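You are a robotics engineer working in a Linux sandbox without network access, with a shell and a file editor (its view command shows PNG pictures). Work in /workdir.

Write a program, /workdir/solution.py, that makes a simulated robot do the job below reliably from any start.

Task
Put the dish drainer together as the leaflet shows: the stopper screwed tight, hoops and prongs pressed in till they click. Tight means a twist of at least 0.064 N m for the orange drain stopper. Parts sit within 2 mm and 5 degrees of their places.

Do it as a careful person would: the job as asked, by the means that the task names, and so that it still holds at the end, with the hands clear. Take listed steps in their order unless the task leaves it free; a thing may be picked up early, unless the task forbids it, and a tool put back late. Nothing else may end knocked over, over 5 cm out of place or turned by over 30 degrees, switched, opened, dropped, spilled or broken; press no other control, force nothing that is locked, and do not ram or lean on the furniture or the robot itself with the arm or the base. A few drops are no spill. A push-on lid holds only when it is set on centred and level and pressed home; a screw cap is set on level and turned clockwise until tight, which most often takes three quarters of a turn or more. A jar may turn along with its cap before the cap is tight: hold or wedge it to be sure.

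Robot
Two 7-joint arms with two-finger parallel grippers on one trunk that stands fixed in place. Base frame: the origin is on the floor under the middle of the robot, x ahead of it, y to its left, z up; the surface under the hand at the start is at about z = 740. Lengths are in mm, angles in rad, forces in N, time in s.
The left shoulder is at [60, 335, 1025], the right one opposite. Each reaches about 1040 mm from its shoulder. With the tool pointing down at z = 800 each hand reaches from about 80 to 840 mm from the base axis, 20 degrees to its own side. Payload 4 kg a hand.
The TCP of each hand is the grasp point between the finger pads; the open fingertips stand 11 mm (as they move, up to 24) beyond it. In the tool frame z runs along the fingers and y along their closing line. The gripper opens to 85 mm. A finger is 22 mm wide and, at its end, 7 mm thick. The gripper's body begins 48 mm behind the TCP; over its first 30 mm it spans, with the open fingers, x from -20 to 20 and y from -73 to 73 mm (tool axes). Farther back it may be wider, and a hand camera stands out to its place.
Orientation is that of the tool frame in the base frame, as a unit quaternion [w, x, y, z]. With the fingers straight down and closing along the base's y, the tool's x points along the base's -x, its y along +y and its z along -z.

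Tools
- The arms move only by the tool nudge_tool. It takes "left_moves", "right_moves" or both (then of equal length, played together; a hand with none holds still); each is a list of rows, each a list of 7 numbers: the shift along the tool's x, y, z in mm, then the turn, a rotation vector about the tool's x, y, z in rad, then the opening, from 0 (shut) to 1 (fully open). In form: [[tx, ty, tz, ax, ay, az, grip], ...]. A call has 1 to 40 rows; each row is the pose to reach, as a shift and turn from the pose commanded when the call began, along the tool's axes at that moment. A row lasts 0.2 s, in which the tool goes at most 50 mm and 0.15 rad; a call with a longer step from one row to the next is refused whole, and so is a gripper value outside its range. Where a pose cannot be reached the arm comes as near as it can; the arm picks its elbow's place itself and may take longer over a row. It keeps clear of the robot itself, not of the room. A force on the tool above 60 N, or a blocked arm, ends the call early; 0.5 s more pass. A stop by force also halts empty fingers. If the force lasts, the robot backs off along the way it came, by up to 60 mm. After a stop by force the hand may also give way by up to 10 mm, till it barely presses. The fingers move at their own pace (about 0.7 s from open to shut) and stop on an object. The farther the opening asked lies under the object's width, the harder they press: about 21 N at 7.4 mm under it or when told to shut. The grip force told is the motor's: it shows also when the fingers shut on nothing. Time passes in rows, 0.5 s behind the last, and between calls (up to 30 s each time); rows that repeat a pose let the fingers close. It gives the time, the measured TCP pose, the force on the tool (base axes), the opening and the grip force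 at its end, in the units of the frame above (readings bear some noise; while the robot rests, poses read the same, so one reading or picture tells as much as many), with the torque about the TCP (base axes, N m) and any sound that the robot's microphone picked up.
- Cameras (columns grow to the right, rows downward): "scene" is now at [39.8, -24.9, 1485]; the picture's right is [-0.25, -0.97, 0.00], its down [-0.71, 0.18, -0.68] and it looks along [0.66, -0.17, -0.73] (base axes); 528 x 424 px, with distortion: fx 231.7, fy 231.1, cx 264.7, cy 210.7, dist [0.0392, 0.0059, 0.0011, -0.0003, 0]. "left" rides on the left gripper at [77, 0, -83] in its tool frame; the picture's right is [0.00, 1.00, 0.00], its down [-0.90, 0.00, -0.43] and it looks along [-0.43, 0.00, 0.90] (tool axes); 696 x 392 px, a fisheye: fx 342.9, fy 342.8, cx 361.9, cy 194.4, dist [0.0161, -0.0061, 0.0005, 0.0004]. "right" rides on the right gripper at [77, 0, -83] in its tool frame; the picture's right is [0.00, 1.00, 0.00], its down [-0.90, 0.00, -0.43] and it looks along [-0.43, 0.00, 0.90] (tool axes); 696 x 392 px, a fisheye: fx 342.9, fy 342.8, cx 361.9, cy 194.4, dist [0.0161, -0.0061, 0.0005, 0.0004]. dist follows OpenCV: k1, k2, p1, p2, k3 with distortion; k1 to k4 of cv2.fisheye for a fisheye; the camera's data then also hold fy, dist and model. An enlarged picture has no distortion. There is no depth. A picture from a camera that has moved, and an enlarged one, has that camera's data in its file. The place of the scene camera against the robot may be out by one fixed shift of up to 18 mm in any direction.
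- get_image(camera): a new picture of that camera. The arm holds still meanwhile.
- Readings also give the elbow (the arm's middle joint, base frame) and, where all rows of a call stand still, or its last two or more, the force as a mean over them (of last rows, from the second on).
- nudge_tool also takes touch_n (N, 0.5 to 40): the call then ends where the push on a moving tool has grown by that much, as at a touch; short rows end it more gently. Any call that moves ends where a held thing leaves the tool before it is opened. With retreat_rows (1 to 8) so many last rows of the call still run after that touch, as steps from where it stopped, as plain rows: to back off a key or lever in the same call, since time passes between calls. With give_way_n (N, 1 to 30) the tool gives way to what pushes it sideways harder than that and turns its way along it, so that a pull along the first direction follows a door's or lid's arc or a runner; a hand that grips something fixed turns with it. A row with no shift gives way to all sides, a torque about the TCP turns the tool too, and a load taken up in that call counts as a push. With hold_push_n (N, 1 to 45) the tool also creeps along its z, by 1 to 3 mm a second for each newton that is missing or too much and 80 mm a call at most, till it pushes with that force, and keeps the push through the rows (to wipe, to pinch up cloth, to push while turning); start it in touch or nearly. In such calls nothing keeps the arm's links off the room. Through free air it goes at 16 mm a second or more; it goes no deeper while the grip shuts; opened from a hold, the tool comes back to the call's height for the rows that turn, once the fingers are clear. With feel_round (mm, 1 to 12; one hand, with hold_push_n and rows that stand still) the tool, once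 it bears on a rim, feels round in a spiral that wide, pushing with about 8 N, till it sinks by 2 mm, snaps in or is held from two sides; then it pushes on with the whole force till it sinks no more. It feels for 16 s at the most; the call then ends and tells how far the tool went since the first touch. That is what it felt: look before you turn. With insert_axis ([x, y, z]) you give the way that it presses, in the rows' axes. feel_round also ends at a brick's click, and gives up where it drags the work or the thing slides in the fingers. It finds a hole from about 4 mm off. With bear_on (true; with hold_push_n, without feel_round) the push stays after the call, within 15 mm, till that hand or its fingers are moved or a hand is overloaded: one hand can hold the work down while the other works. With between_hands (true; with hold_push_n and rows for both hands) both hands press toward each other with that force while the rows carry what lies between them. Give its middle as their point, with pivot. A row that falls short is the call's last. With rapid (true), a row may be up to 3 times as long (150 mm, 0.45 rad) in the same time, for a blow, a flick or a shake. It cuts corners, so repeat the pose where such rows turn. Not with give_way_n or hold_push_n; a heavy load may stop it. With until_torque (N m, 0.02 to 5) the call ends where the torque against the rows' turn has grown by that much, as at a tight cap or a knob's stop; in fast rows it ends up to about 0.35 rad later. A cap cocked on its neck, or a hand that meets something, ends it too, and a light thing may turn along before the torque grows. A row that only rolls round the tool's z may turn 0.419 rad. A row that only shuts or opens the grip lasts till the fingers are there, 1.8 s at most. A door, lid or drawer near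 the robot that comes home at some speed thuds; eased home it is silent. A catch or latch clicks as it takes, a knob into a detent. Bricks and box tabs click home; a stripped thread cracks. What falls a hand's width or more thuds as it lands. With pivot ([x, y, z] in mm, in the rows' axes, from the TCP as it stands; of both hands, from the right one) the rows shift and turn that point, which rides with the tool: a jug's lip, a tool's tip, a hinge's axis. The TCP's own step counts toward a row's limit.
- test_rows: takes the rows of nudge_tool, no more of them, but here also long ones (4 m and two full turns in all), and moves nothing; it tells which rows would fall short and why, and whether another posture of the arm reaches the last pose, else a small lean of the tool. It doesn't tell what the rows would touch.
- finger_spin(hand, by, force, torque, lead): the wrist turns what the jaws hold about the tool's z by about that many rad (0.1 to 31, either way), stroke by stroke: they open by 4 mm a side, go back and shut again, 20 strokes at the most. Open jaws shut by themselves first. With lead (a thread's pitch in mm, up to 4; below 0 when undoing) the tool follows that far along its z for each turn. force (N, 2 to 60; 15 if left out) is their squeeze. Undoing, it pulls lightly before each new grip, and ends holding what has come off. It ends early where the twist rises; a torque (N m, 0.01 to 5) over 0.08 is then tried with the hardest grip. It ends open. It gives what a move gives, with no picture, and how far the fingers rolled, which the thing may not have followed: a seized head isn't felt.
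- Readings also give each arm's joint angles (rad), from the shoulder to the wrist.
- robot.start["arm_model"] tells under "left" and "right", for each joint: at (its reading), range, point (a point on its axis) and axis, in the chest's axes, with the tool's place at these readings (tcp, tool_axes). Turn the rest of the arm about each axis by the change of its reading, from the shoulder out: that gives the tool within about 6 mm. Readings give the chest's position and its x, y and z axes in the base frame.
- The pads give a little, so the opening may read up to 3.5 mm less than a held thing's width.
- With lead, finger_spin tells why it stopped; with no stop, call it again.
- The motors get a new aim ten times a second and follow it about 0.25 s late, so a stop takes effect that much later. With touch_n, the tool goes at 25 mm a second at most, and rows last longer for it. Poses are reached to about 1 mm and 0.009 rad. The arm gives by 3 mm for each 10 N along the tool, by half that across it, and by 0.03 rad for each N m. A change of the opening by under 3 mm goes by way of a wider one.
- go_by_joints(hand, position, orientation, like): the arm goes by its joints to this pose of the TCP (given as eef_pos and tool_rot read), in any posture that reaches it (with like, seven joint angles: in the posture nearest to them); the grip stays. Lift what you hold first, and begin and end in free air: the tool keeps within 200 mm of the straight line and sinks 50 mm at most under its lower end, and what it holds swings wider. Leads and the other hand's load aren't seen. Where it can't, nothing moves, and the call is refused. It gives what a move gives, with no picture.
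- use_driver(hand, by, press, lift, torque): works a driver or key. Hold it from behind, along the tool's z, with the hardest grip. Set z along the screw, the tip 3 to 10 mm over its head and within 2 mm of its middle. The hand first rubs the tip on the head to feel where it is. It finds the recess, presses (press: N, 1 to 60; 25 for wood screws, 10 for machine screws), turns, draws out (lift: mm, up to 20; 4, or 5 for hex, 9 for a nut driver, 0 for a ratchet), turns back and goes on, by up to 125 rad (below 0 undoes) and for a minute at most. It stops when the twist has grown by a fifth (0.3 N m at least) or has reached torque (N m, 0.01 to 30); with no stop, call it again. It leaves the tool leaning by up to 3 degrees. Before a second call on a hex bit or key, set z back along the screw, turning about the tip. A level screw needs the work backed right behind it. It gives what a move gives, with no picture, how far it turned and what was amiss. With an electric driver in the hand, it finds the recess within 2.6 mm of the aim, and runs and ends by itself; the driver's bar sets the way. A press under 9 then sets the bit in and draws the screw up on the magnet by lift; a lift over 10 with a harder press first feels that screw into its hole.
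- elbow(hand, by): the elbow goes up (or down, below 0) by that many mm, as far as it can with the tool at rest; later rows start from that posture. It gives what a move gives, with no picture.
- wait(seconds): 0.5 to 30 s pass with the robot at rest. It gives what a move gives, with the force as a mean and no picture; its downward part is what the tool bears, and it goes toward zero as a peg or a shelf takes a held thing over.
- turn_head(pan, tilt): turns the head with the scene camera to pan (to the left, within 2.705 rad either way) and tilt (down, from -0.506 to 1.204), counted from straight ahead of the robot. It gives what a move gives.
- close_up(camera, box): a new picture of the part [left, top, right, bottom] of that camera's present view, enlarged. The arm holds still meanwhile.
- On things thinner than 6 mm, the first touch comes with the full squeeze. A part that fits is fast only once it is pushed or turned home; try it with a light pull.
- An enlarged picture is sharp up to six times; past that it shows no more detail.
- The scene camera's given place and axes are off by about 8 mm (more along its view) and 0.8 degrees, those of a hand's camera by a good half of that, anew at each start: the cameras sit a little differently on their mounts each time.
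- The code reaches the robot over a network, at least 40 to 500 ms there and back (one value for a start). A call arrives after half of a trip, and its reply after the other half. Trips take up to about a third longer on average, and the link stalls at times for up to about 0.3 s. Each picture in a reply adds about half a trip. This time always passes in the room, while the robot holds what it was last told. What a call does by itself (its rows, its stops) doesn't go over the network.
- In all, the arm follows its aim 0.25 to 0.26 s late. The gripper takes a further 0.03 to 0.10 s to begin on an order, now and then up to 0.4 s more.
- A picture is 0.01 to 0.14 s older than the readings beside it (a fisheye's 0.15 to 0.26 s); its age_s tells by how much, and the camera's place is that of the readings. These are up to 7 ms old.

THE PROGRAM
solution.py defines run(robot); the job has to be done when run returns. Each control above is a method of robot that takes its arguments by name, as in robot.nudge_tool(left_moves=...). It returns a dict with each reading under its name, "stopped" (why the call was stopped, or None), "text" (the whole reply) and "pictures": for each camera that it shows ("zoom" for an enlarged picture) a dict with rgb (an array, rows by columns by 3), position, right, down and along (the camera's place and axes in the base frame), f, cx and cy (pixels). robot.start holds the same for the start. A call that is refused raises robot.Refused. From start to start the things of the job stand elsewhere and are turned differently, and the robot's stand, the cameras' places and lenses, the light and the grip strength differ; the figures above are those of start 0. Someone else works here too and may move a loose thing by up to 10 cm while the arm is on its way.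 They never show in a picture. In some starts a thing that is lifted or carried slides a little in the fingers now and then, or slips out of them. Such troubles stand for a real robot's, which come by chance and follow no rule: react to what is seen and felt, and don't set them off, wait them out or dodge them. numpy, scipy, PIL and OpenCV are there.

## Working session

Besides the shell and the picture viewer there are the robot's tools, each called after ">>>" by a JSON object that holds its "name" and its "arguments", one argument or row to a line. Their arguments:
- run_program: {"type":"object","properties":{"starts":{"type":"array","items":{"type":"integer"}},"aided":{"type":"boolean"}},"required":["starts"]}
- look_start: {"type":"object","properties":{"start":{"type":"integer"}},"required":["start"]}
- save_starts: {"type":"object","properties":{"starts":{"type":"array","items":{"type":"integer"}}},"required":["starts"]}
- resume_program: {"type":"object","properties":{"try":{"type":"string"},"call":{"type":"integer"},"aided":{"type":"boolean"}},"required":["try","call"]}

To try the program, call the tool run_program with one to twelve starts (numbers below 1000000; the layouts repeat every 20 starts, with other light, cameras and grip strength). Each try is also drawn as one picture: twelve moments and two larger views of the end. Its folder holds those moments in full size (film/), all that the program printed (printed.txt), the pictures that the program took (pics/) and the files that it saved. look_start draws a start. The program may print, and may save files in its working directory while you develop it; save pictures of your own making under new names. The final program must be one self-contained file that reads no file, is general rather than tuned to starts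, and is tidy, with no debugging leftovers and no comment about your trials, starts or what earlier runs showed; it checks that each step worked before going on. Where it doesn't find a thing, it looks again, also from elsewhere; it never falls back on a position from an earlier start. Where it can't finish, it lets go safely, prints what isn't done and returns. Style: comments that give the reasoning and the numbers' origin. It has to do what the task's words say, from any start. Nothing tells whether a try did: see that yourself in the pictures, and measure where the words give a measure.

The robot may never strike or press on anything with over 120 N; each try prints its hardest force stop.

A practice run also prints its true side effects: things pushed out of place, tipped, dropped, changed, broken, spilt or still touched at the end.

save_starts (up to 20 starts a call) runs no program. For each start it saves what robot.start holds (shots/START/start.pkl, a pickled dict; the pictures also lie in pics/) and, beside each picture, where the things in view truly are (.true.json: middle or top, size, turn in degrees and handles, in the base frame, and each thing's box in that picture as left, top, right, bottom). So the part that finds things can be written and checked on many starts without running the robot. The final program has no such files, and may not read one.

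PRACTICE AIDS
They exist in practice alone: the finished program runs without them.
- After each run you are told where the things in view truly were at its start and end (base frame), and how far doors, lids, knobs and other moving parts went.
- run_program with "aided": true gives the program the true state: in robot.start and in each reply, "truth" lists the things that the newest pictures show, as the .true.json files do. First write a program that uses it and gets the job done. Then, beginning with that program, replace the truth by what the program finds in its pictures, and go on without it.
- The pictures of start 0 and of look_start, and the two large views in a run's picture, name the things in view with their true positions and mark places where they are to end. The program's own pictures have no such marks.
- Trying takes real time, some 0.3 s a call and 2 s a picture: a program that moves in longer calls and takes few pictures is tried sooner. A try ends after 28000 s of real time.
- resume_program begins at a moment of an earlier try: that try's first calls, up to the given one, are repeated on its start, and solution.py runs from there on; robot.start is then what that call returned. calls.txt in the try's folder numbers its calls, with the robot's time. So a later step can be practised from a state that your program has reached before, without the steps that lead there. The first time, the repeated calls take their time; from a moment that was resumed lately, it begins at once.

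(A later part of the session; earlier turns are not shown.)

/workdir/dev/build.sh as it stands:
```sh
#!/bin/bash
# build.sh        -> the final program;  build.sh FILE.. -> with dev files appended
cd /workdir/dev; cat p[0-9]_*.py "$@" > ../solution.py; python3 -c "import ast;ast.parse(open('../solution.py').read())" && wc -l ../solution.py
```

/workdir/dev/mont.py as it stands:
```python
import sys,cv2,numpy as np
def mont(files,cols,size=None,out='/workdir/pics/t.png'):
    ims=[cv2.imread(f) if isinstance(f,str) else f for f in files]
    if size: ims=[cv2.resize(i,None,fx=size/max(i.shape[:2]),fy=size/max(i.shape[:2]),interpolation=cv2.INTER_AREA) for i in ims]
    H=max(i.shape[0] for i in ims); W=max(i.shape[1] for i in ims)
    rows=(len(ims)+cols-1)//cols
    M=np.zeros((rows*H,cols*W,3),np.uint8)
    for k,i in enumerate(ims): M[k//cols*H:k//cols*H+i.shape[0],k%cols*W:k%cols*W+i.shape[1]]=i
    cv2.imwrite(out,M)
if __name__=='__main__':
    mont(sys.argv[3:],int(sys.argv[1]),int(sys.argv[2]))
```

>>> {"name": "run_program", "arguments": {
  "starts": [1,3],
  "aided": true
}}

```text
start 1: the program ran to its end; ended at 101 s after 50 calls; force stops 0; side effects: none; picture: runs/011_start1/film.png
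truly, at the start (base frame, mm): teal drainer base middle [587.0, -243.0, 751.0], turned 83.0 degrees; white cutlery holder middle [368.0, -366.0, 776.0], turned -65.0 degrees; orange cutlery divider middle [429.0, -488.0, 793.0], turned -91.0 degrees; white plate hoop middle [544.0, 236.0, 791.0], turned -86.0 degrees; white plate hoop middle [547.0, 195.0, 791.0], turned -86.0 degrees; white plate hoop middle [550.0, 153.0, 791.0], turned -86.0 degrees; white plate hoop middle [553.0, 111.0, 791.0], turned -86.0 degrees; white plate hoop middle [556.0, 69.0, 791.0], turned -86.0 degrees; white plate hoop middle [559.0, 27.0, 791.0], turned -86.0 degrees; orange glass prong middle [451.0, 215.0, 797.0], turned 94.0 degrees; orange glass prong middle [455.0, 155.0, 797.0], turned 94.0 degrees; orange glass prong middle [459.0, 95.0, 797.0], turned 94.0 degrees; orange glass prong middle [463.0, 35.0, 797.0], turned 94.0 degrees; orange drain stopper middle [618.0, -460.0, 754.0], turned 31.0 degrees; hoop board middle [517.0, 129.0, 750.0], turned -86.0 degrees; dish cloth middle [466.0, 444.0, 740.0], its own corners [[338.0, 574.0, 741.0], [334.0, 325.0, 741.0], [587.0, 318.0, 741.0], [591.0, 568.0, 741.0]], 100% lying open
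truly, at the end (base frame, mm): teal drainer base middle [587.0, -243.0, 751.0], turned 83.0 degrees; white cutlery holder middle [368.0, -366.0, 776.0], turned -65.0 degrees; orange cutlery divider middle [429.0, -488.0, 793.0], turned -91.0 degrees; white plate hoop middle [544.0, 236.0, 791.0], turned -86.0 degrees; white plate hoop middle [547.0, 195.0, 791.0], turned -86.0 degrees; white plate hoop middle [550.0, 153.0, 791.0], turned -86.0 degrees; white plate hoop middle [553.0, 111.0, 791.0], turned -86.0 degrees; white plate hoop middle [556.0, 69.0, 791.0], turned -86.0 degrees; white plate hoop middle [559.0, 27.0, 791.0], turned -86.0 degrees; orange glass prong middle [451.0, 215.0, 797.0], turned 94.0 degrees; orange glass prong middle [455.0, 155.0, 797.0], turned 94.0 degrees; orange glass prong middle [459.0, 95.0, 797.0], turned 94.0 degrees; orange glass prong middle [463.0, 35.0, 797.0], turned 94.0 degrees; orange drain stopper middle [618.0, -460.0, 754.0], turned 31.0 degrees; fittings board middle [488.0, -524.0, 754.0], turned -91.0 degrees; dish drainer leaflet middle [857.0, -287.0, 873.0], turned -85.0 degrees
Traceback (most recent call last):
  File "solution.py", line 1685, in run
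    try: _run(_Proxy(robot))
         ~~~~^^^^^^^^^^^^^^^
  File "solution.py", line 1609, in run
    Job(robot).work()
    ~~~~~~~~~~~~~~~^^
  File "solution.py", line 1605, in work
    self.install(step)
    ~~~~~~~~~~~~^^^^^^
  File "solution.py", line 1680, in g
    log('==', n, *[x.model.name for x in a if isinstance(x, Thing)]); return f(self, *a, **k)
                                                                             ~^^^^^^^^^^^^^^^
  File "solution.py", line 1583, in install
    self.take(step)
    ~~~~~~~~~^^^^^^
  File "solution.py", line 1680, in g
    log('==', n, *[x.model.name for x in a if isinstance(x, Thing)]); return f(self, *a, **k)
                                                                             ~^^^^^^^^^^^^^^^
  File "solution.py", line 1423, in take
    for height in [TRAVEL] + [top + 15] * (top < TRAVEL - 50):
                             ~~~~~~~~~~~^~~~~~~~~~~~~~~~~~~~~
TypeError: can't multiply sequence by non-int of type 'numpy.bool'

start 3: the program ran to its end; ended at 115 s after 50 calls; force stops 0; side effects: none; picture: runs/011_start3/film.png
truly, at the start (base frame, mm): teal drainer base middle [391.0, -167.0, 751.0], turned 86.0 degrees; white cutlery holder middle [516.0, -391.0, 785.0], turned 72.0 degrees; orange cutlery divider middle [379.0, -424.0, 793.0], turned -88.0 degrees; white plate hoop middle [447.0, 266.0, 791.0], turned -76.0 degrees; white plate hoop middle [457.0, 225.0, 791.0], turned -76.0 degrees; white plate hoop middle [466.0, 185.0, 791.0], turned -76.0 degrees; white plate hoop middle [476.0, 144.0, 791.0], turned -76.0 degrees; white plate hoop middle [486.0, 103.0, 791.0], turned -76.0 degrees; white plate hoop middle [496.0, 62.0, 791.0], turned -76.0 degrees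; orange glass prong middle [358.0, 229.0, 797.0], turned 104.0 degrees; orange glass prong middle [372.0, 171.0, 797.0], turned 104.0 degrees; orange glass prong middle [386.0, 113.0, 797.0], turned 104.0 degrees; orange glass prong middle [400.0, 54.0, 797.0], turned 104.0 degrees; orange drain stopper middle [411.0, -423.0, 763.0], turned 82.0 degrees; dish cloth middle [416.0, 494.0, 740.0], its own corners [[289.0, 624.0, 741.0], [284.0, 375.0, 741.0], [537.0, 368.0, 741.0], [541.0, 617.0, 741.0]], 100% lying open; hoop board middle [437.0, 156.0, 750.0], turned -76.0 degrees
truly, at the end (base frame, mm): teal drainer base middle [391.0, -167.0, 751.0], turned 86.0 degrees; white cutlery holder middle [516.0, -391.0, 785.0], turned 72.0 degrees; orange cutlery divider middle [379.0, -424.0, 793.0], turned -88.0 degrees; white plate hoop middle [447.0, 266.0, 791.0], turned -76.0 degrees; white plate hoop middle [457.0, 225.0, 791.0], turned -76.0 degrees; white plate hoop middle [466.0, 185.0, 791.0], turned -76.0 degrees; white plate hoop middle [476.0, 144.0, 791.0], turned -76.0 degrees; white plate hoop middle [486.0, 103.0, 791.0], turned -76.0 degrees; white plate hoop middle [496.0, 62.0, 791.0], turned -76.0 degrees; orange glass prong middle [358.0, 229.0, 797.0], turned 104.0 degrees; orange glass prong middle [372.0, 171.0, 797.0], turned 104.0 degrees; orange glass prong middle [386.0, 113.0, 797.0], turned 104.0 degrees; orange glass prong middle [400.0, 54.0, 797.0], turned 104.0 degrees; orange drain stopper middle [411.0, -423.0, 763.0], turned 82.0 degrees; fittings board middle [440.0, -457.0, 754.0], turned -88.0 degrees; dish cloth middle [416.0, 494.0, 740.0], its own corners [[289.0, 624.0, 741.0], [284.0, 375.0, 741.0], [537.0, 368.0, 741.0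], [541.0, 617.0, 741.0]], 100% lying open
Traceback (most recent call last):
  File "solution.py", line 1685, in run
    try: _run(_Proxy(robot))
         ~~~~^^^^^^^^^^^^^^^
  File "solution.py", line 1609, in run
    Job(robot).work()
    ~~~~~~~~~~~~~~~^^
  File "solution.py", line 1605, in work
    self.install(step)
    ~~~~~~~~~~~~^^^^^^
  File "solution.py", line 1680, in g
    log('==', n, *[x.model.name for x in a if isinstance(x, Thing)]); return f(self, *a, **k)
                                                                             ~^^^^^^^^^^^^^^^
  File "solution.py", line 1583, in install
    self.take(step)
    ~~~~~~~~~^^^^^^
  File "solution.py", line 1680, in g
    log('==', n, *[x.model.name for x in a if isinstance(x, Thing)]); return f(self, *a, **k)
                                                                             ~^^^^^^^^^^^^^^^
  File "solution.py", line 1423, in take
    for height in [TRAVEL] + [top + 15] * (top < TRAVEL - 50):
                             ~~~~~~~~~~~^~~~~~~~~~~~~~~~~~~~~
TypeError: can't multiply sequence by non-int of type 'numpy.bool'
```

```bash
cd /workdir; cat runs/011_start1/log.txt | cut -c1-260; ls runs/011_start1/pics | head -50
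```

```text
[   1    2.7]      nudge 0  [441.1, -129.7, 1061.2] tilt 0.2 yaw 0.0 F [-0.4, -0.2, -0.2] gap 85.3 q7 2.449  
[   1    2.7] == survey
[   1    2.7] == find_base
[   2    4.3]      nudge 5  [443.5, -224.6, 1122.1] tilt 0.1 yaw -23.1 F [0.1, 0.7, 0.0] gap 85.3 q7 2.342  
[   3    5.1]      nudge 1  [443.4, -224.3, 1121.9] tilt 0.2 yaw -23.0 F [0.4, 1.1, 0.4] gap 85.3 q7 2.34  
[   5   10.2]      nudge 22  [520.7, -239.7, 1123.7] tilt 0.3 yaw -177.4 F [0.2, 0.7, -0.2] gap 85.3 q7 -0.162  
[   6   11.0]      nudge 1  [520.7, -239.7, 1123.4] tilt 0.3 yaw -177.4 F [-0.2, -0.3, 0.0] gap 85.3 q7 -0.161  
[   8   15.2]      nudge 17  [584.2, -300.0, 940.2] tilt 17.2 yaw 84.8 F [-0.3, 0.1, 0.3] gap 85.3 q7 -1.299  
[   9   16.0]      nudge 1  [584.1, -299.7, 940.5] tilt 17.3 yaw 84.9 F [0.7, 0.0, -0.5] gap 85.3 q7 -1.299  
[  11   19.4]      nudge 13  [639.9, -267.1, 939.2] tilt 17.0 yaw 154.2 F [0.4, -0.3, -0.9] gap 85.3 q7 -0.482  
[  12   20.2]      nudge 1  [639.8, -267.3, 939.0] tilt 17.1 yaw 154.1 F [0.2, -1.1, 0.4] gap 85.3 q7 -0.482  
[  14   23.3]      nudge 12  [635.3, -207.4, 939.6] tilt 17.3 yaw -143.1 F [0.0, -0.2, 0.6] gap 85.3 q7 0.375  
[  15   24.1]      nudge 1  [635.3, -207.9, 939.9] tilt 17.3 yaw -143.2 F [0.1, 0.3, -0.9] gap 85.3 q7 0.374  
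[  17   27.3]      nudge 12  [578.8, -184.6, 939.9] tilt 17.2 yaw -80.1 F [0.2, -0.3, -0.2] gap 85.3 q7 1.098  
[  18   28.1]      nudge 1  [578.9, -184.5, 939.8] tilt 17.2 yaw -80.2 F [-0.6, 0.0, -0.3] gap 85.3 q7 1.098  
[  20   31.2]      nudge 12  [534.4, -225.2, 939.7] tilt 17.2 yaw -16.9 F [0.8, 0.6, -0.4] gap 85.3 q7 2.056  
[  21   32.0]      nudge 1  [534.5, -225.3, 939.7] tilt 17.2 yaw -16.9 F [0.7, -0.5, 1.1] gap 85.3 q7 2.054  
[  22   32.0] calibrate [-0.9  1.1  1.7] [ 0.0001 -0.0035 -0.002 ] [586.1, -242.2, 750.9] tilt 0.0 yaw 82.8 [0.91 0.86 0.88 0.94 0.99]  | err [-0.9, 0.8, -0.1] true tilt 0 yaw 83.0
[  23   35.4]      nudge 11  [466.3, 126.1, 1012.2] tilt 14.3 yaw -34.6 F [-0.2, 0.8, -0.3] gap 85.3 q7 1.4  
[  24   36.2]      nudge 1  [466.4, 125.9, 1012.3] tilt 14.2 yaw -34.5 F [-0.4, -0.4, 0.5] gap 85.3 q7 1.4  
[  26   41.8]      nudge 24  [579.9, 38.8, 1020.3] tilt 9.8 yaw -177.5 F [-0.6, 0.0, 0.9] gap 85.3 q7 -0.553  
[  27   42.6]      nudge 1  [579.8, 39.0, 1020.7] tilt 9.7 yaw -177.5 F [0.1, 0.0, 0.2] gap 85.3 q7 -0.553  
[  29   46.6]      nudge 16  [529.5, -8.1, 1013.4] tilt 14.2 yaw 84.9 F [-1.2, 0.2, 1.6] gap 85.3 q7 -2.028  
[  30   47.4]      nudge 1  [529.6, -8.1, 1013.3] tilt 14.2 yaw 85.1 F [-0.1, 0.3, -0.2] gap 85.3 q7 -2.026  
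[  32   51.6]      nudge 17  [529.9, -618.2, 1010.0] tilt 14.6 yaw 85.1 F [0.1, 0.2, 0.8] gap 85.3 q7 -0.871  
[  33   52.4]      nudge 1  [530.2, -618.3, 1009.5] tilt 14.6 yaw 85.1 F [0.5, 0.0, -0.1] gap 85.3 q7 -0.871  
[  35   57.3]      nudge 21  [613.9, -495.8, 1014.8] tilt 14.1 yaw -154.6 F [0.2, -0.3, -0.4] gap 85.3 q7 0.675  
[  36   58.1]      nudge 1  [613.9, -496.0, 1014.4] tilt 14.1 yaw -154.7 F [-0.1, 0.2, 0.3] gap 85.3 q7 0.675  
[  38   63.1]      nudge 21  [465.5, -485.1, 1012.3] tilt 14.5 yaw -34.3 F [1.0, 0.2, 0.3] gap 85.3 q7 2.67  
[  39   63.9]      nudge 1  [465.8, -485.0, 1012.2] tilt 14.4 yaw -34.3 F [0.0, -0.3, 0.3] gap 85.3 q7 2.669  
[  40   63.9] find prong 4 of 4 pics [10, 13, 16, 19, 22, 25, 28, 31, 34, 37, 40] 3.4s
[  40   63.9]       [461.9, 36.8, 797.0] tilt 0.0 yaw -9.1 
[  40   63.9]       [458.3, 96.0, 796.9] tilt 0.0 yaw 117.4 
[  40   63.9]       [454.7, 156.2, 796.9] tilt 0.0 yaw 119.3 
[  40   63.9]       [450.1, 215.5, 796.9] tilt 0.0 yaw -85.3 
[  40   63.9] find divider 1 of 1 pics [10, 13, 16, 19, 22, 25, 28, 31, 34, 37, 40] 2.2s
[  40   63.9]       [427.7, -485.8, 793.0] tilt 0.0 yaw -91.0 
[  40   63.9] find stopper 1 of 1 pics [10, 13, 16, 19, 22, 25, 28, 31, 34, 37, 40] 2.1s
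[  40   63.9]       [617.5, -459.3, 754.0] tilt 0.0 yaw 151.1 
[  40   63.9] find holder 0 of 1 pics [10, 13, 16, 19, 22, 25, 28, 31, 34, 37, 40] 3.9s
[  40   63.9] find hoop 6 of 6 pics [10, 13, 16, 19, 22, 25, 28, 31, 34, 37, 40] 7.8s
[  40   63.9]       [555.3, 69.5, 790.6] tilt 0.0 yaw -176.6 
[  40   63.9]       [552.3, 111.2, 790.7] tilt 0.0 yaw 4.0 
[  40   63.9]       [558.4, 27.6, 790.8] tilt 0.0 yaw 3.6 
[  40   63.9]       [549.6, 153.2, 790.6] tilt 0.0 yaw 3.2 
[  40   63.9]       [546.7, 195.4, 790.7] tilt 0.0 yaw 3.5 
[  40   63.9]       [544.2, 237.3, 790.9] tilt 0.0 yaw -176.7 
[  40   63.9] == install stopper
[  40   63.9] == take stopper
[  40   63.9] == study stopper
[  41   85.4]      nudge 6  [572.8, -428.9, 904.5] tilt 25.5 yaw -34.1 F [0.1, 0.5, 0.4] gap 85.3 q7 1.957  
[  42   86.2]      nudge 1  [572.7, -428.9, 904.4] tilt 25.6 yaw -34.1 F [0.3, 0.4, -0.5] gap 85.3 q7 1.953  
[  44   91.3]      nudge 22  [643.8, -435.9, 910.9] tilt 18.1 yaw -154.5 F [0.5, 1.0, -0.2] gap 85.3 q7 0.536  
[  45   92.1]      nudge 1  [643.7, -435.8, 910.9] tilt 18.1 yaw -154.5 F [0.0, 0.4, -0.4] gap 85.3 q7 0.538  
[  47   97.3]      nudge 22  [613.7, -492.0, 911.0] tilt 17.4 yaw 85.2 F [0.1, -0.3, 0.5] gap 85.3 q7 -0.995  
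[  48   98.1]      nudge 1  [613.8, -491.8, 910.8] tilt 17.4 yaw 85.2 F [-0.1, 1.1, 0.7] gap 85.3 q7 -0.993  
[  49   98.1] find stopper 1 of 1 pics [43, 46, 49] 1.2s
[  49   98.1]       [617.7, -459.7, 754.2] tilt 0.0 yaw -85.3  | err [-0.3, 0.3, 0.2] true tilt 0 yaw 31.0
[  49   98.1] plan stopper [617.7, -459.7, 754.2] tilt 0.0 yaw -85.3 24 0.1s grasp [0.0, 0.0, 29.9] tilt 0 cost 0.00 pick 0.00 gap 41.5
[  50  101.1]      nudge 5  [617.5, -460.4, 892.3] tilt 0.4 yaw 94.5 F [-0.3, -0.6, 0.9] gap 41.5 q7 -1.045  
[  50  101.1] Traceback (most recent call last):
  File "solution.py", line 1685, in run
    try: _run(_Proxy(robot))
         ~~~~^^^^^^^^^^^^^^^
  File "solution.py", line 1609, in run
    Job(robot).work()
    ~~~~~~~~~~~~~~~^^
  File "solution.py", line 1605, in work
    self.install(step)
    ~~~~~~~~~~~~^^^^^^
  File "solution.py", line 1680, in g
    log('==', n, *[x.model.name for x in a if isinstance(x, Thing)]); return f(self, *a, **k)
                                                                             ~^^^^^^^^^^^^^^^
  File "solution.py", line 1583, in install
    self.take(step)
    ~~~~~~~~~^^^^^^
  File "solution.py", line 1680, in g
    log('==', n, *[x.model.name for x in a if isinstance(x, Thing)]); return f(self, *a, **k)
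                                                                             ~^^^^^^^^^^^^^^^
  File "solution.py", line 1423, in take
    for height in [TRAVEL] + [top + 15] * (top < TRAVEL - 50):
                             ~~~~~~~~~~~^~~~~~~~~~~~~~~~~~~~~
TypeError: can't multiply sequence by non-int of type 'numpy.bool'

[  50  101.1] END
000_left.json
000_left.png
000_right.json
000_right.png
000_scene.json
000_scene.png
005_right.json
005_right.png
009_right.json
009_right.png
013_right.json
013_right.png
016_right.json
016_right.png
020_right.json
020_right.png
024_right.json
024_right.png
027_right.json
027_right.png
031_right.json
031_right.png
035_right.json
035_right.png
039_right.json
039_right.png
042_right.json
042_right.png
047_right.json
047_right.png
051_right.json
051_right.png
055_zoom.json
055_zoom.png
059_zoom.json
059_zoom.png
063_zoom.json
063_zoom.png
```

```bash
cd /workdir; grep -v nudge runs/011_start3/log.txt | cut -c1-260; sed -i 's/for height in \[TRAVEL\] + \[top + 15\] \* (top < TRAVEL - 50):/for height in (TRAVEL, top + 15) if top < TRAVEL - 50 else (TRAVEL,):/' dev/p6_job.py; dev/build.sh debug.py
```

```text
[   1    2.8] == survey
[   1    2.8] == find_base
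[  22   36.9] calibrate [ 2.2  1.9 -2.3] [0.0028 0.007  0.0036] [390.2, -166.7, 750.5] tilt 0.0 yaw 86.5 [0.96 0.94 0.93 0.96 0.98]  | err [-0.8, 0.3, -0.5] true tilt 0 yaw 86.0
[  40   72.1] find prong 4 of 4 pics [10, 13, 16, 19, 22, 25, 28, 31, 34, 37, 40] 3.6s
[  40   72.1]       [356.9, 229.8, 796.5] tilt 0.0 yaw 54.0 
[  40   72.1]       [399.4, 55.3, 796.6] tilt 0.0 yaw -34.8 
[  40   72.1]       [384.9, 113.5, 796.5] tilt 0.0 yaw -118.8 
[  40   72.1]       [371.3, 171.6, 796.5] tilt 0.0 yaw 65.3 
[  40   72.1] find divider 1 of 1 pics [10, 13, 16, 19, 22, 25, 28, 31, 34, 37, 40] 2.1s
[  40   72.1]       [378.9, -425.7, 792.5] tilt 0.0 yaw -91.2 
[  40   72.1] find stopper 1 of 1 pics [10, 13, 16, 19, 22, 25, 28, 31, 34, 37, 40] 2.4s
[  40   72.1]       [410.5, -422.6, 762.3] tilt 0.0 yaw -54.3 
[  40   72.1] find holder 1 of 1 pics [10, 13, 16, 19, 22, 25, 28, 31, 34, 37, 40] 4.0s
[  40   72.1]       [516.8, -391.8, 783.7] tilt 1.6 yaw 73.0 
[  40   72.1] find hoop 6 of 6 pics [10, 13, 16, 19, 22, 25, 28, 31, 34, 37, 40] 7.0s
[  40   72.1]       [445.4, 267.2, 790.3] tilt 0.0 yaw -166.4 
[  40   72.1]       [485.1, 103.5, 790.4] tilt 0.0 yaw 14.0 
[  40   72.1]       [475.6, 144.8, 790.3] tilt 0.0 yaw -166.4 
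[  40   72.1]       [465.9, 185.6, 790.3] tilt 0.0 yaw -166.1 
[  40   72.1]       [455.5, 226.5, 790.3] tilt 0.0 yaw -165.6 
[  40   72.1]       [494.8, 63.0, 790.7] tilt 0.0 yaw 14.6 
[  40   72.1] == install stopper
[  40   72.1] == take stopper
[  40   72.1] == study stopper
[  49  108.4] find stopper 1 of 1 pics [43, 46, 49] 1.3s
[  49  108.4]       [410.6, -422.8, 762.8] tilt 0.0 yaw -102.1  | err [-0.4, 0.2, -0.2] true tilt 0 yaw 82.0
[  49  108.4] plan stopper [410.6, -422.8, 762.8] tilt 0.0 yaw -102.1 24 0.2s grasp [0.0, 0.0, 29.9] tilt 0 cost 0.00 pick 0.10 gap 41.5
[  50  114.8] Traceback (most recent call last):
  File "solution.py", line 1685, in run
    try: _run(_Proxy(robot))
         ~~~~^^^^^^^^^^^^^^^
  File "solution.py", line 1609, in run
    Job(robot).work()
    ~~~~~~~~~~~~~~~^^
  File "solution.py", line 1605, in work
    self.install(step)
    ~~~~~~~~~~~~^^^^^^
  File "solution.py", line 1680, in g
    log('==', n, *[x.model.name for x in a if isinstance(x, Thing)]); return f(self, *a, **k)
                                                                             ~^^^^^^^^^^^^^^^
  File "solution.py", line 1583, in install
    self.take(step)
    ~~~~~~~~~^^^^^^
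  File "solution.py", line 1680, in g
    log('==', n, *[x.model.name for x in a if isinstance(x, Thing)]); return f(self, *a, **k)
                                                                             ~^^^^^^^^^^^^^^^
  File "solution.py", line 1423, in take
    for height in [TRAVEL] + [top + 15] * (top < TRAVEL - 50):
                             ~~~~~~~~~~~^~~~~~~~~~~~~~~~~~~~~
TypeError: can't multiply sequence by non-int of type 'numpy.bool'

[  50  114.8] END
1687 ../solution.py
```

>>> {"name": "run_program", "arguments": {
  "starts": [1,3],
  "aided": true
}}

```text
start 1: the program ran to its end; ended at 1924 s after 1126 calls; force stops 0; side effects: none; picture: runs/012_start1/film.png
truly, at the start (base frame, mm): teal drainer base middle [587.0, -243.0, 751.0], turned 83.0 degrees; white cutlery holder middle [368.0, -366.0, 776.0], turned -65.0 degrees; orange cutlery divider middle [429.0, -488.0, 793.0], turned -91.0 degrees; white plate hoop middle [544.0, 236.0, 791.0], turned -86.0 degrees; white plate hoop middle [547.0, 195.0, 791.0], turned -86.0 degrees; white plate hoop middle [550.0, 153.0, 791.0], turned -86.0 degrees; white plate hoop middle [553.0, 111.0, 791.0], turned -86.0 degrees; white plate hoop middle [556.0, 69.0, 791.0], turned -86.0 degrees; white plate hoop middle [559.0, 27.0, 791.0], turned -86.0 degrees; orange glass prong middle [451.0, 215.0, 797.0], turned 94.0 degrees; orange glass prong middle [455.0, 155.0, 797.0], turned 94.0 degrees; orange glass prong middle [459.0, 95.0, 797.0], turned 94.0 degrees; orange glass prong middle [463.0, 35.0, 797.0], turned 94.0 degrees; orange drain stopper middle [618.0, -460.0, 754.0], turned 31.0 degrees; hoop board middle [517.0, 129.0, 750.0], turned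 -86.0 degrees; dish cloth middle [466.0, 444.0, 740.0], its own corners [[338.0, 574.0, 741.0], [334.0, 325.0, 741.0], [587.0, 318.0, 741.0], [591.0, 568.0, 741.0]], 100% lying open
truly, at the end (base frame, mm): teal drainer base middle [574.0, -244.0, 751.0], turned 82.0 degrees; white cutlery holder middle [368.0, -366.0, 776.0], turned -65.0 degrees; orange cutlery divider middle [651.0, -145.0, 756.0], turned -95.0 degrees; white plate hoop middle [610.0, -243.0, 787.0], turned -97.0 degrees; white plate hoop middle [606.0, -269.0, 787.0], turned -98.0 degrees; white plate hoop middle [603.0, -295.0, 787.0], turned -97.0 degrees; white plate hoop middle [599.0, -321.0, 787.0], turned -98.0 degrees; white plate hoop middle [596.0, -347.0, 787.0], turned -98.0 degrees; white plate hoop middle [592.0, -372.0, 787.0], turned -98.0 degrees; orange glass prong middle [525.0, -125.0, 793.0], turned 97.0 degrees; orange glass prong middle [515.0, -198.0, 793.0], turned 97.0 degrees; orange glass prong middle [505.0, -272.0, 793.0], turned 96.0 degrees; orange glass prong middle [495.0, -345.0, 793.0], turned 93.0 degrees; orange drain stopper middle [625.0, -207.0, 761.0], turned -166.0 degrees; dish drainer leaflet middle [857.0, -287.0, 873.0], turned -85.0 degrees; hoop board middle [516.0, 129.0, 750.0], turned -86.0 degrees
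[425 660s] Looking again: no holder is seen where it can be gripped.
[461 718s] Looking again: no holder is seen where it can be gripped.
[497 783s] Looking again: no holder is seen where it can be gripped.
[570 910s] Looking again: no holder is seen where it can be gripped.
[644 1046s] Looking again: no holder is seen where it can be gripped.
[718 1181s] Looking again: no holder is seen where it can be gripped.
[803 1328s] Looking again: no holder is seen where it can be gripped.
[877 1464s] Looking again: no holder is seen where it can be gripped.
[951 1599s] Looking again: no holder is seen where it can be gripped.
[1025 1734s] Looking again: no holder is seen where it can be gripped.

start 3: the program ran to its end; ended at 1981 s after 1303 calls; force stops 0; side effects: drainer plug is still touched; picture: runs/012_start3/film.png
truly, at the start (base frame, mm): teal drainer base middle [391.0, -167.0, 751.0], turned 86.0 degrees; white cutlery holder middle [516.0, -391.0, 785.0], turned 72.0 degrees; orange cutlery divider middle [379.0, -424.0, 793.0], turned -88.0 degrees; white plate hoop middle [447.0, 266.0, 791.0], turned -76.0 degrees; white plate hoop middle [457.0, 225.0, 791.0], turned -76.0 degrees; white plate hoop middle [466.0, 185.0, 791.0], turned -76.0 degrees; white plate hoop middle [476.0, 144.0, 791.0], turned -76.0 degrees; white plate hoop middle [486.0, 103.0, 791.0], turned -76.0 degrees; white plate hoop middle [496.0, 62.0, 791.0], turned -76.0 degrees; orange glass prong middle [358.0, 229.0, 797.0], turned 104.0 degrees; orange glass prong middle [372.0, 171.0, 797.0], turned 104.0 degrees; orange glass prong middle [386.0, 113.0, 797.0], turned 104.0 degrees; orange glass prong middle [400.0, 54.0, 797.0], turned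 104.0 degrees; orange drain stopper middle [411.0, -423.0, 763.0], turned 82.0 degrees; dish cloth middle [416.0, 494.0, 740.0], its own corners [[289.0, 624.0, 741.0], [284.0, 375.0, 741.0], [537.0, 368.0, 741.0], [541.0, 617.0, 741.0]], 100% lying open; hoop board middle [437.0, 156.0, 750.0], turned -76.0 degrees
truly, at the end (base frame, mm): teal drainer base middle [416.0, -169.0, 751.0], turned 80.0 degrees; white cutlery holder middle [516.0, -391.0, 785.0], turned 72.0 degrees; orange cutlery divider middle [379.0, -424.0, 793.0], turned -88.0 degrees; white plate hoop middle [447.0, 266.0, 791.0], turned -76.0 degrees; white plate hoop middle [457.0, 225.0, 791.0], turned -76.0 degrees; white plate hoop middle [466.0, 185.0, 791.0], turned -76.0 degrees; white plate hoop middle [476.0, 144.0, 791.0], turned -76.0 degrees; white plate hoop middle [486.0, 103.0, 791.0], turned -76.0 degrees; white plate hoop middle [496.0, 62.0, 791.0], turned -76.0 degrees; orange glass prong middle [358.0, 229.0, 797.0], turned 104.0 degrees; orange glass prong middle [372.0, 171.0, 797.0], turned 104.0 degrees; orange glass prong middle [386.0, 113.0, 797.0], turned 104.0 degrees; orange glass prong middle [400.0, 54.0, 797.0], turned 104.0 degrees; orange drain stopper middle [441.0, -168.0, 958.0], turned 92.0 degrees; fittings board middle [440.0, -457.0, 754.0], turned -88.0 degrees; dish drainer leaflet middle [810.0, -115.0, 873.0], turned -103.0 degrees
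 again: there is no room for the hoop.
[934 1438s] Looking again: there is no room for the hoop.
[943 1452s] Looking again: there is no room for the hoop.
[952 1465s] Looking again: there is no room for the hoop.
[961 1478s] Looking again: there is no room for the hoop.
[970 1491s] Looking again: there is no room for the hoop.
[979 1505s] Looking again: there is no room for the hoop.
[988 1518s] Looking again: there is no room for the hoop.
[997 1531s] Looking again: there is no room for the hoop.
[1006 1544s] Looking again: there is no room for the hoop.
[1015 1558s] Looking again: there is no room for the hoop.
[1024 1571s] Looking again: there is no room for the hoop.
[1033 1584s] Looking again: there is no room for the hoop.
[1042 1597s] Looking again: there is no room for the hoop.
[1051 1610s] Looking again: there is no room for the hoop.
[1060 1624s] Looking again: there is no room for the hoop.
[1069 1637s] Looking again: there is no room for the hoop.
[1078 1650s] Looking again: there is no room for the hoop.
[1087 1663s] Looking again: there is no room for the hoop.
[1096 1676s] Looking again: there is no room for the hoop.
[1105 1690s] Looking again: there is no room for the hoop.
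[1114 1703s] Looking again: there is no room for the hoop.
[1123 1716s] Looking again: there is no room for the holder.
[1132 1729s] Looking again: there is no room for the holder.
[1141 1743s] Looking again: there is no room for the holder.
[1150 1756s] Looking again: there is no room for the holder.
[1159 1769s] Looking again: there is no room for the holder.
[1168 1782s] Looking again: there is no room for the holder.
[1177 1796s] Looking again: there is no room for the holder.
[1186 1809s] Looking again: there is no room for the holder.
[1195 1822s] Looking again: there is no room for the holder.
[1204 1836s] Looking again: there is no room for the holder.
[1213 1849s] Looking again: there is no room for the divider.
[1222 1862s] Looking again: there is no room for the divider.
[1231 1875s] Looking again: there is no room for the divider.
[1240 1888s] Looking again: there is no room for the divider.
[1249 1902s] Looking again: there is no room for the divider.
[1258 1915s] Looking again: there is no room for the divider.
[1267 1928s] Looking again: there is no room for the divider.
[1276 1941s] Looking again: there is no room for the divider.
[1285 1954s] Looking again: there is no room for the divider.
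[1294 1968s] Looking again: there is no room for the divider.
```

```bash
cd /workdir; head -30 runs/011_start1/calls.txt | cut -c1-200; cat dev/lib.py
```

```text
1 2.7 s nudge_tool
2 4.3 s nudge_tool
3 5.1 s nudge_tool
4 5.2 s get_image
5 10.2 s nudge_tool
6 11.0 s nudge_tool
7 11.1 s get_image
8 15.2 s nudge_tool
9 16.0 s nudge_tool
10 16.1 s get_image
11 19.4 s nudge_tool
12 20.2 s nudge_tool
13 20.2 s get_image
14 23.3 s nudge_tool
15 24.1 s nudge_tool
16 24.2 s get_image
17 27.3 s nudge_tool
18 28.1 s nudge_tool
19 28.1 s get_image
20 31.2 s nudge_tool
21 32.0 s nudge_tool
22 32.1 s get_image
23 35.4 s nudge_tool
24 36.2 s nudge_tool
25 36.3 s get_image
26 41.8 s nudge_tool
27 42.6 s nudge_tool
28 42.7 s get_image
29 46.6 s nudge_tool
30 47.4 s nudge_tool
import sys,glob,time,pickle,os
exec(''.join(open(f).read() for f in sorted(glob.glob('/workdir/dev/p[0-9]_*.py'))))
sys.path.insert(0,'/workdir/dev')
from mont import mont
def load(run,name):
    o=pickle.load(open(f'/workdir/runs/{run}/{name}.pkl','rb')); return list(o['pictures'].values())[0]
def draw(model,T,shot,im=None,reach=1.0,others=(),z=1):
    if im is None: im=cv2.resize(shot.rgb[:,:,::-1].astype(np.uint8),None,fx=z,fy=z,interpolation=cv2.INTER_CUBIC)
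    M=inv(shot.frame)@T
    p,n,uv,mm,found=seek_edges(model,shot,M,reach,shot.cover(others))
    q=shot.pixels(apply(M,p)); ok=found&(np.abs(((q-uv)*n).sum(1))*mm<np.maximum(.45,1.1*mm))
    for a,k in zip(q,ok): cv2.circle(im,tuple((((a+.5)*z-.5)*16).round().astype(int)),16,(0,255,0) if k else (255,0,255),-1,cv2.LINE_AA,4)
    return im
def dataset(run):
    return pickle.load(open(f'/workdir/runs/{run}/data.pkl','rb'))
def bgr(p): return np.ascontiguousarray((p.rgb if isinstance(p,Shot) else p['rgb'])[:,:,::-1]).astype(np.uint8)
RUNS=sorted(os.path.basename(os.path.dirname(f)) for f in glob.glob('/workdir/runs/0[01][09]_*/data.pkl'))
def truths(D):
    out={}
    for d in D:
        for t in d['truth'] or []: out.setdefault(t['name'],{})[tuple(np.round(np.array(t['centre'])/20+.013))]=t
    R={}
    for k,v in out.items():
        l=[]
        for t in v.values():
            if all(np.linalg.norm(np.array(t['centre'])-u['centre'])>8 for u in l): l.append(t)
        R[k]=l
    return R
def shots_of(D,tag,lens=np.eye(4),kind=None):
    tint=tint_of([Shot(d['picture'],d['gap'],lens) for d in D if d['tag']=='over'],740)
    return [Shot(d['picture'],d['gap'],lens,tint) for d in D if d['tag'].startswith(tag) and (kind is None or (kind=='raw')==('model' in d['picture']))]
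```

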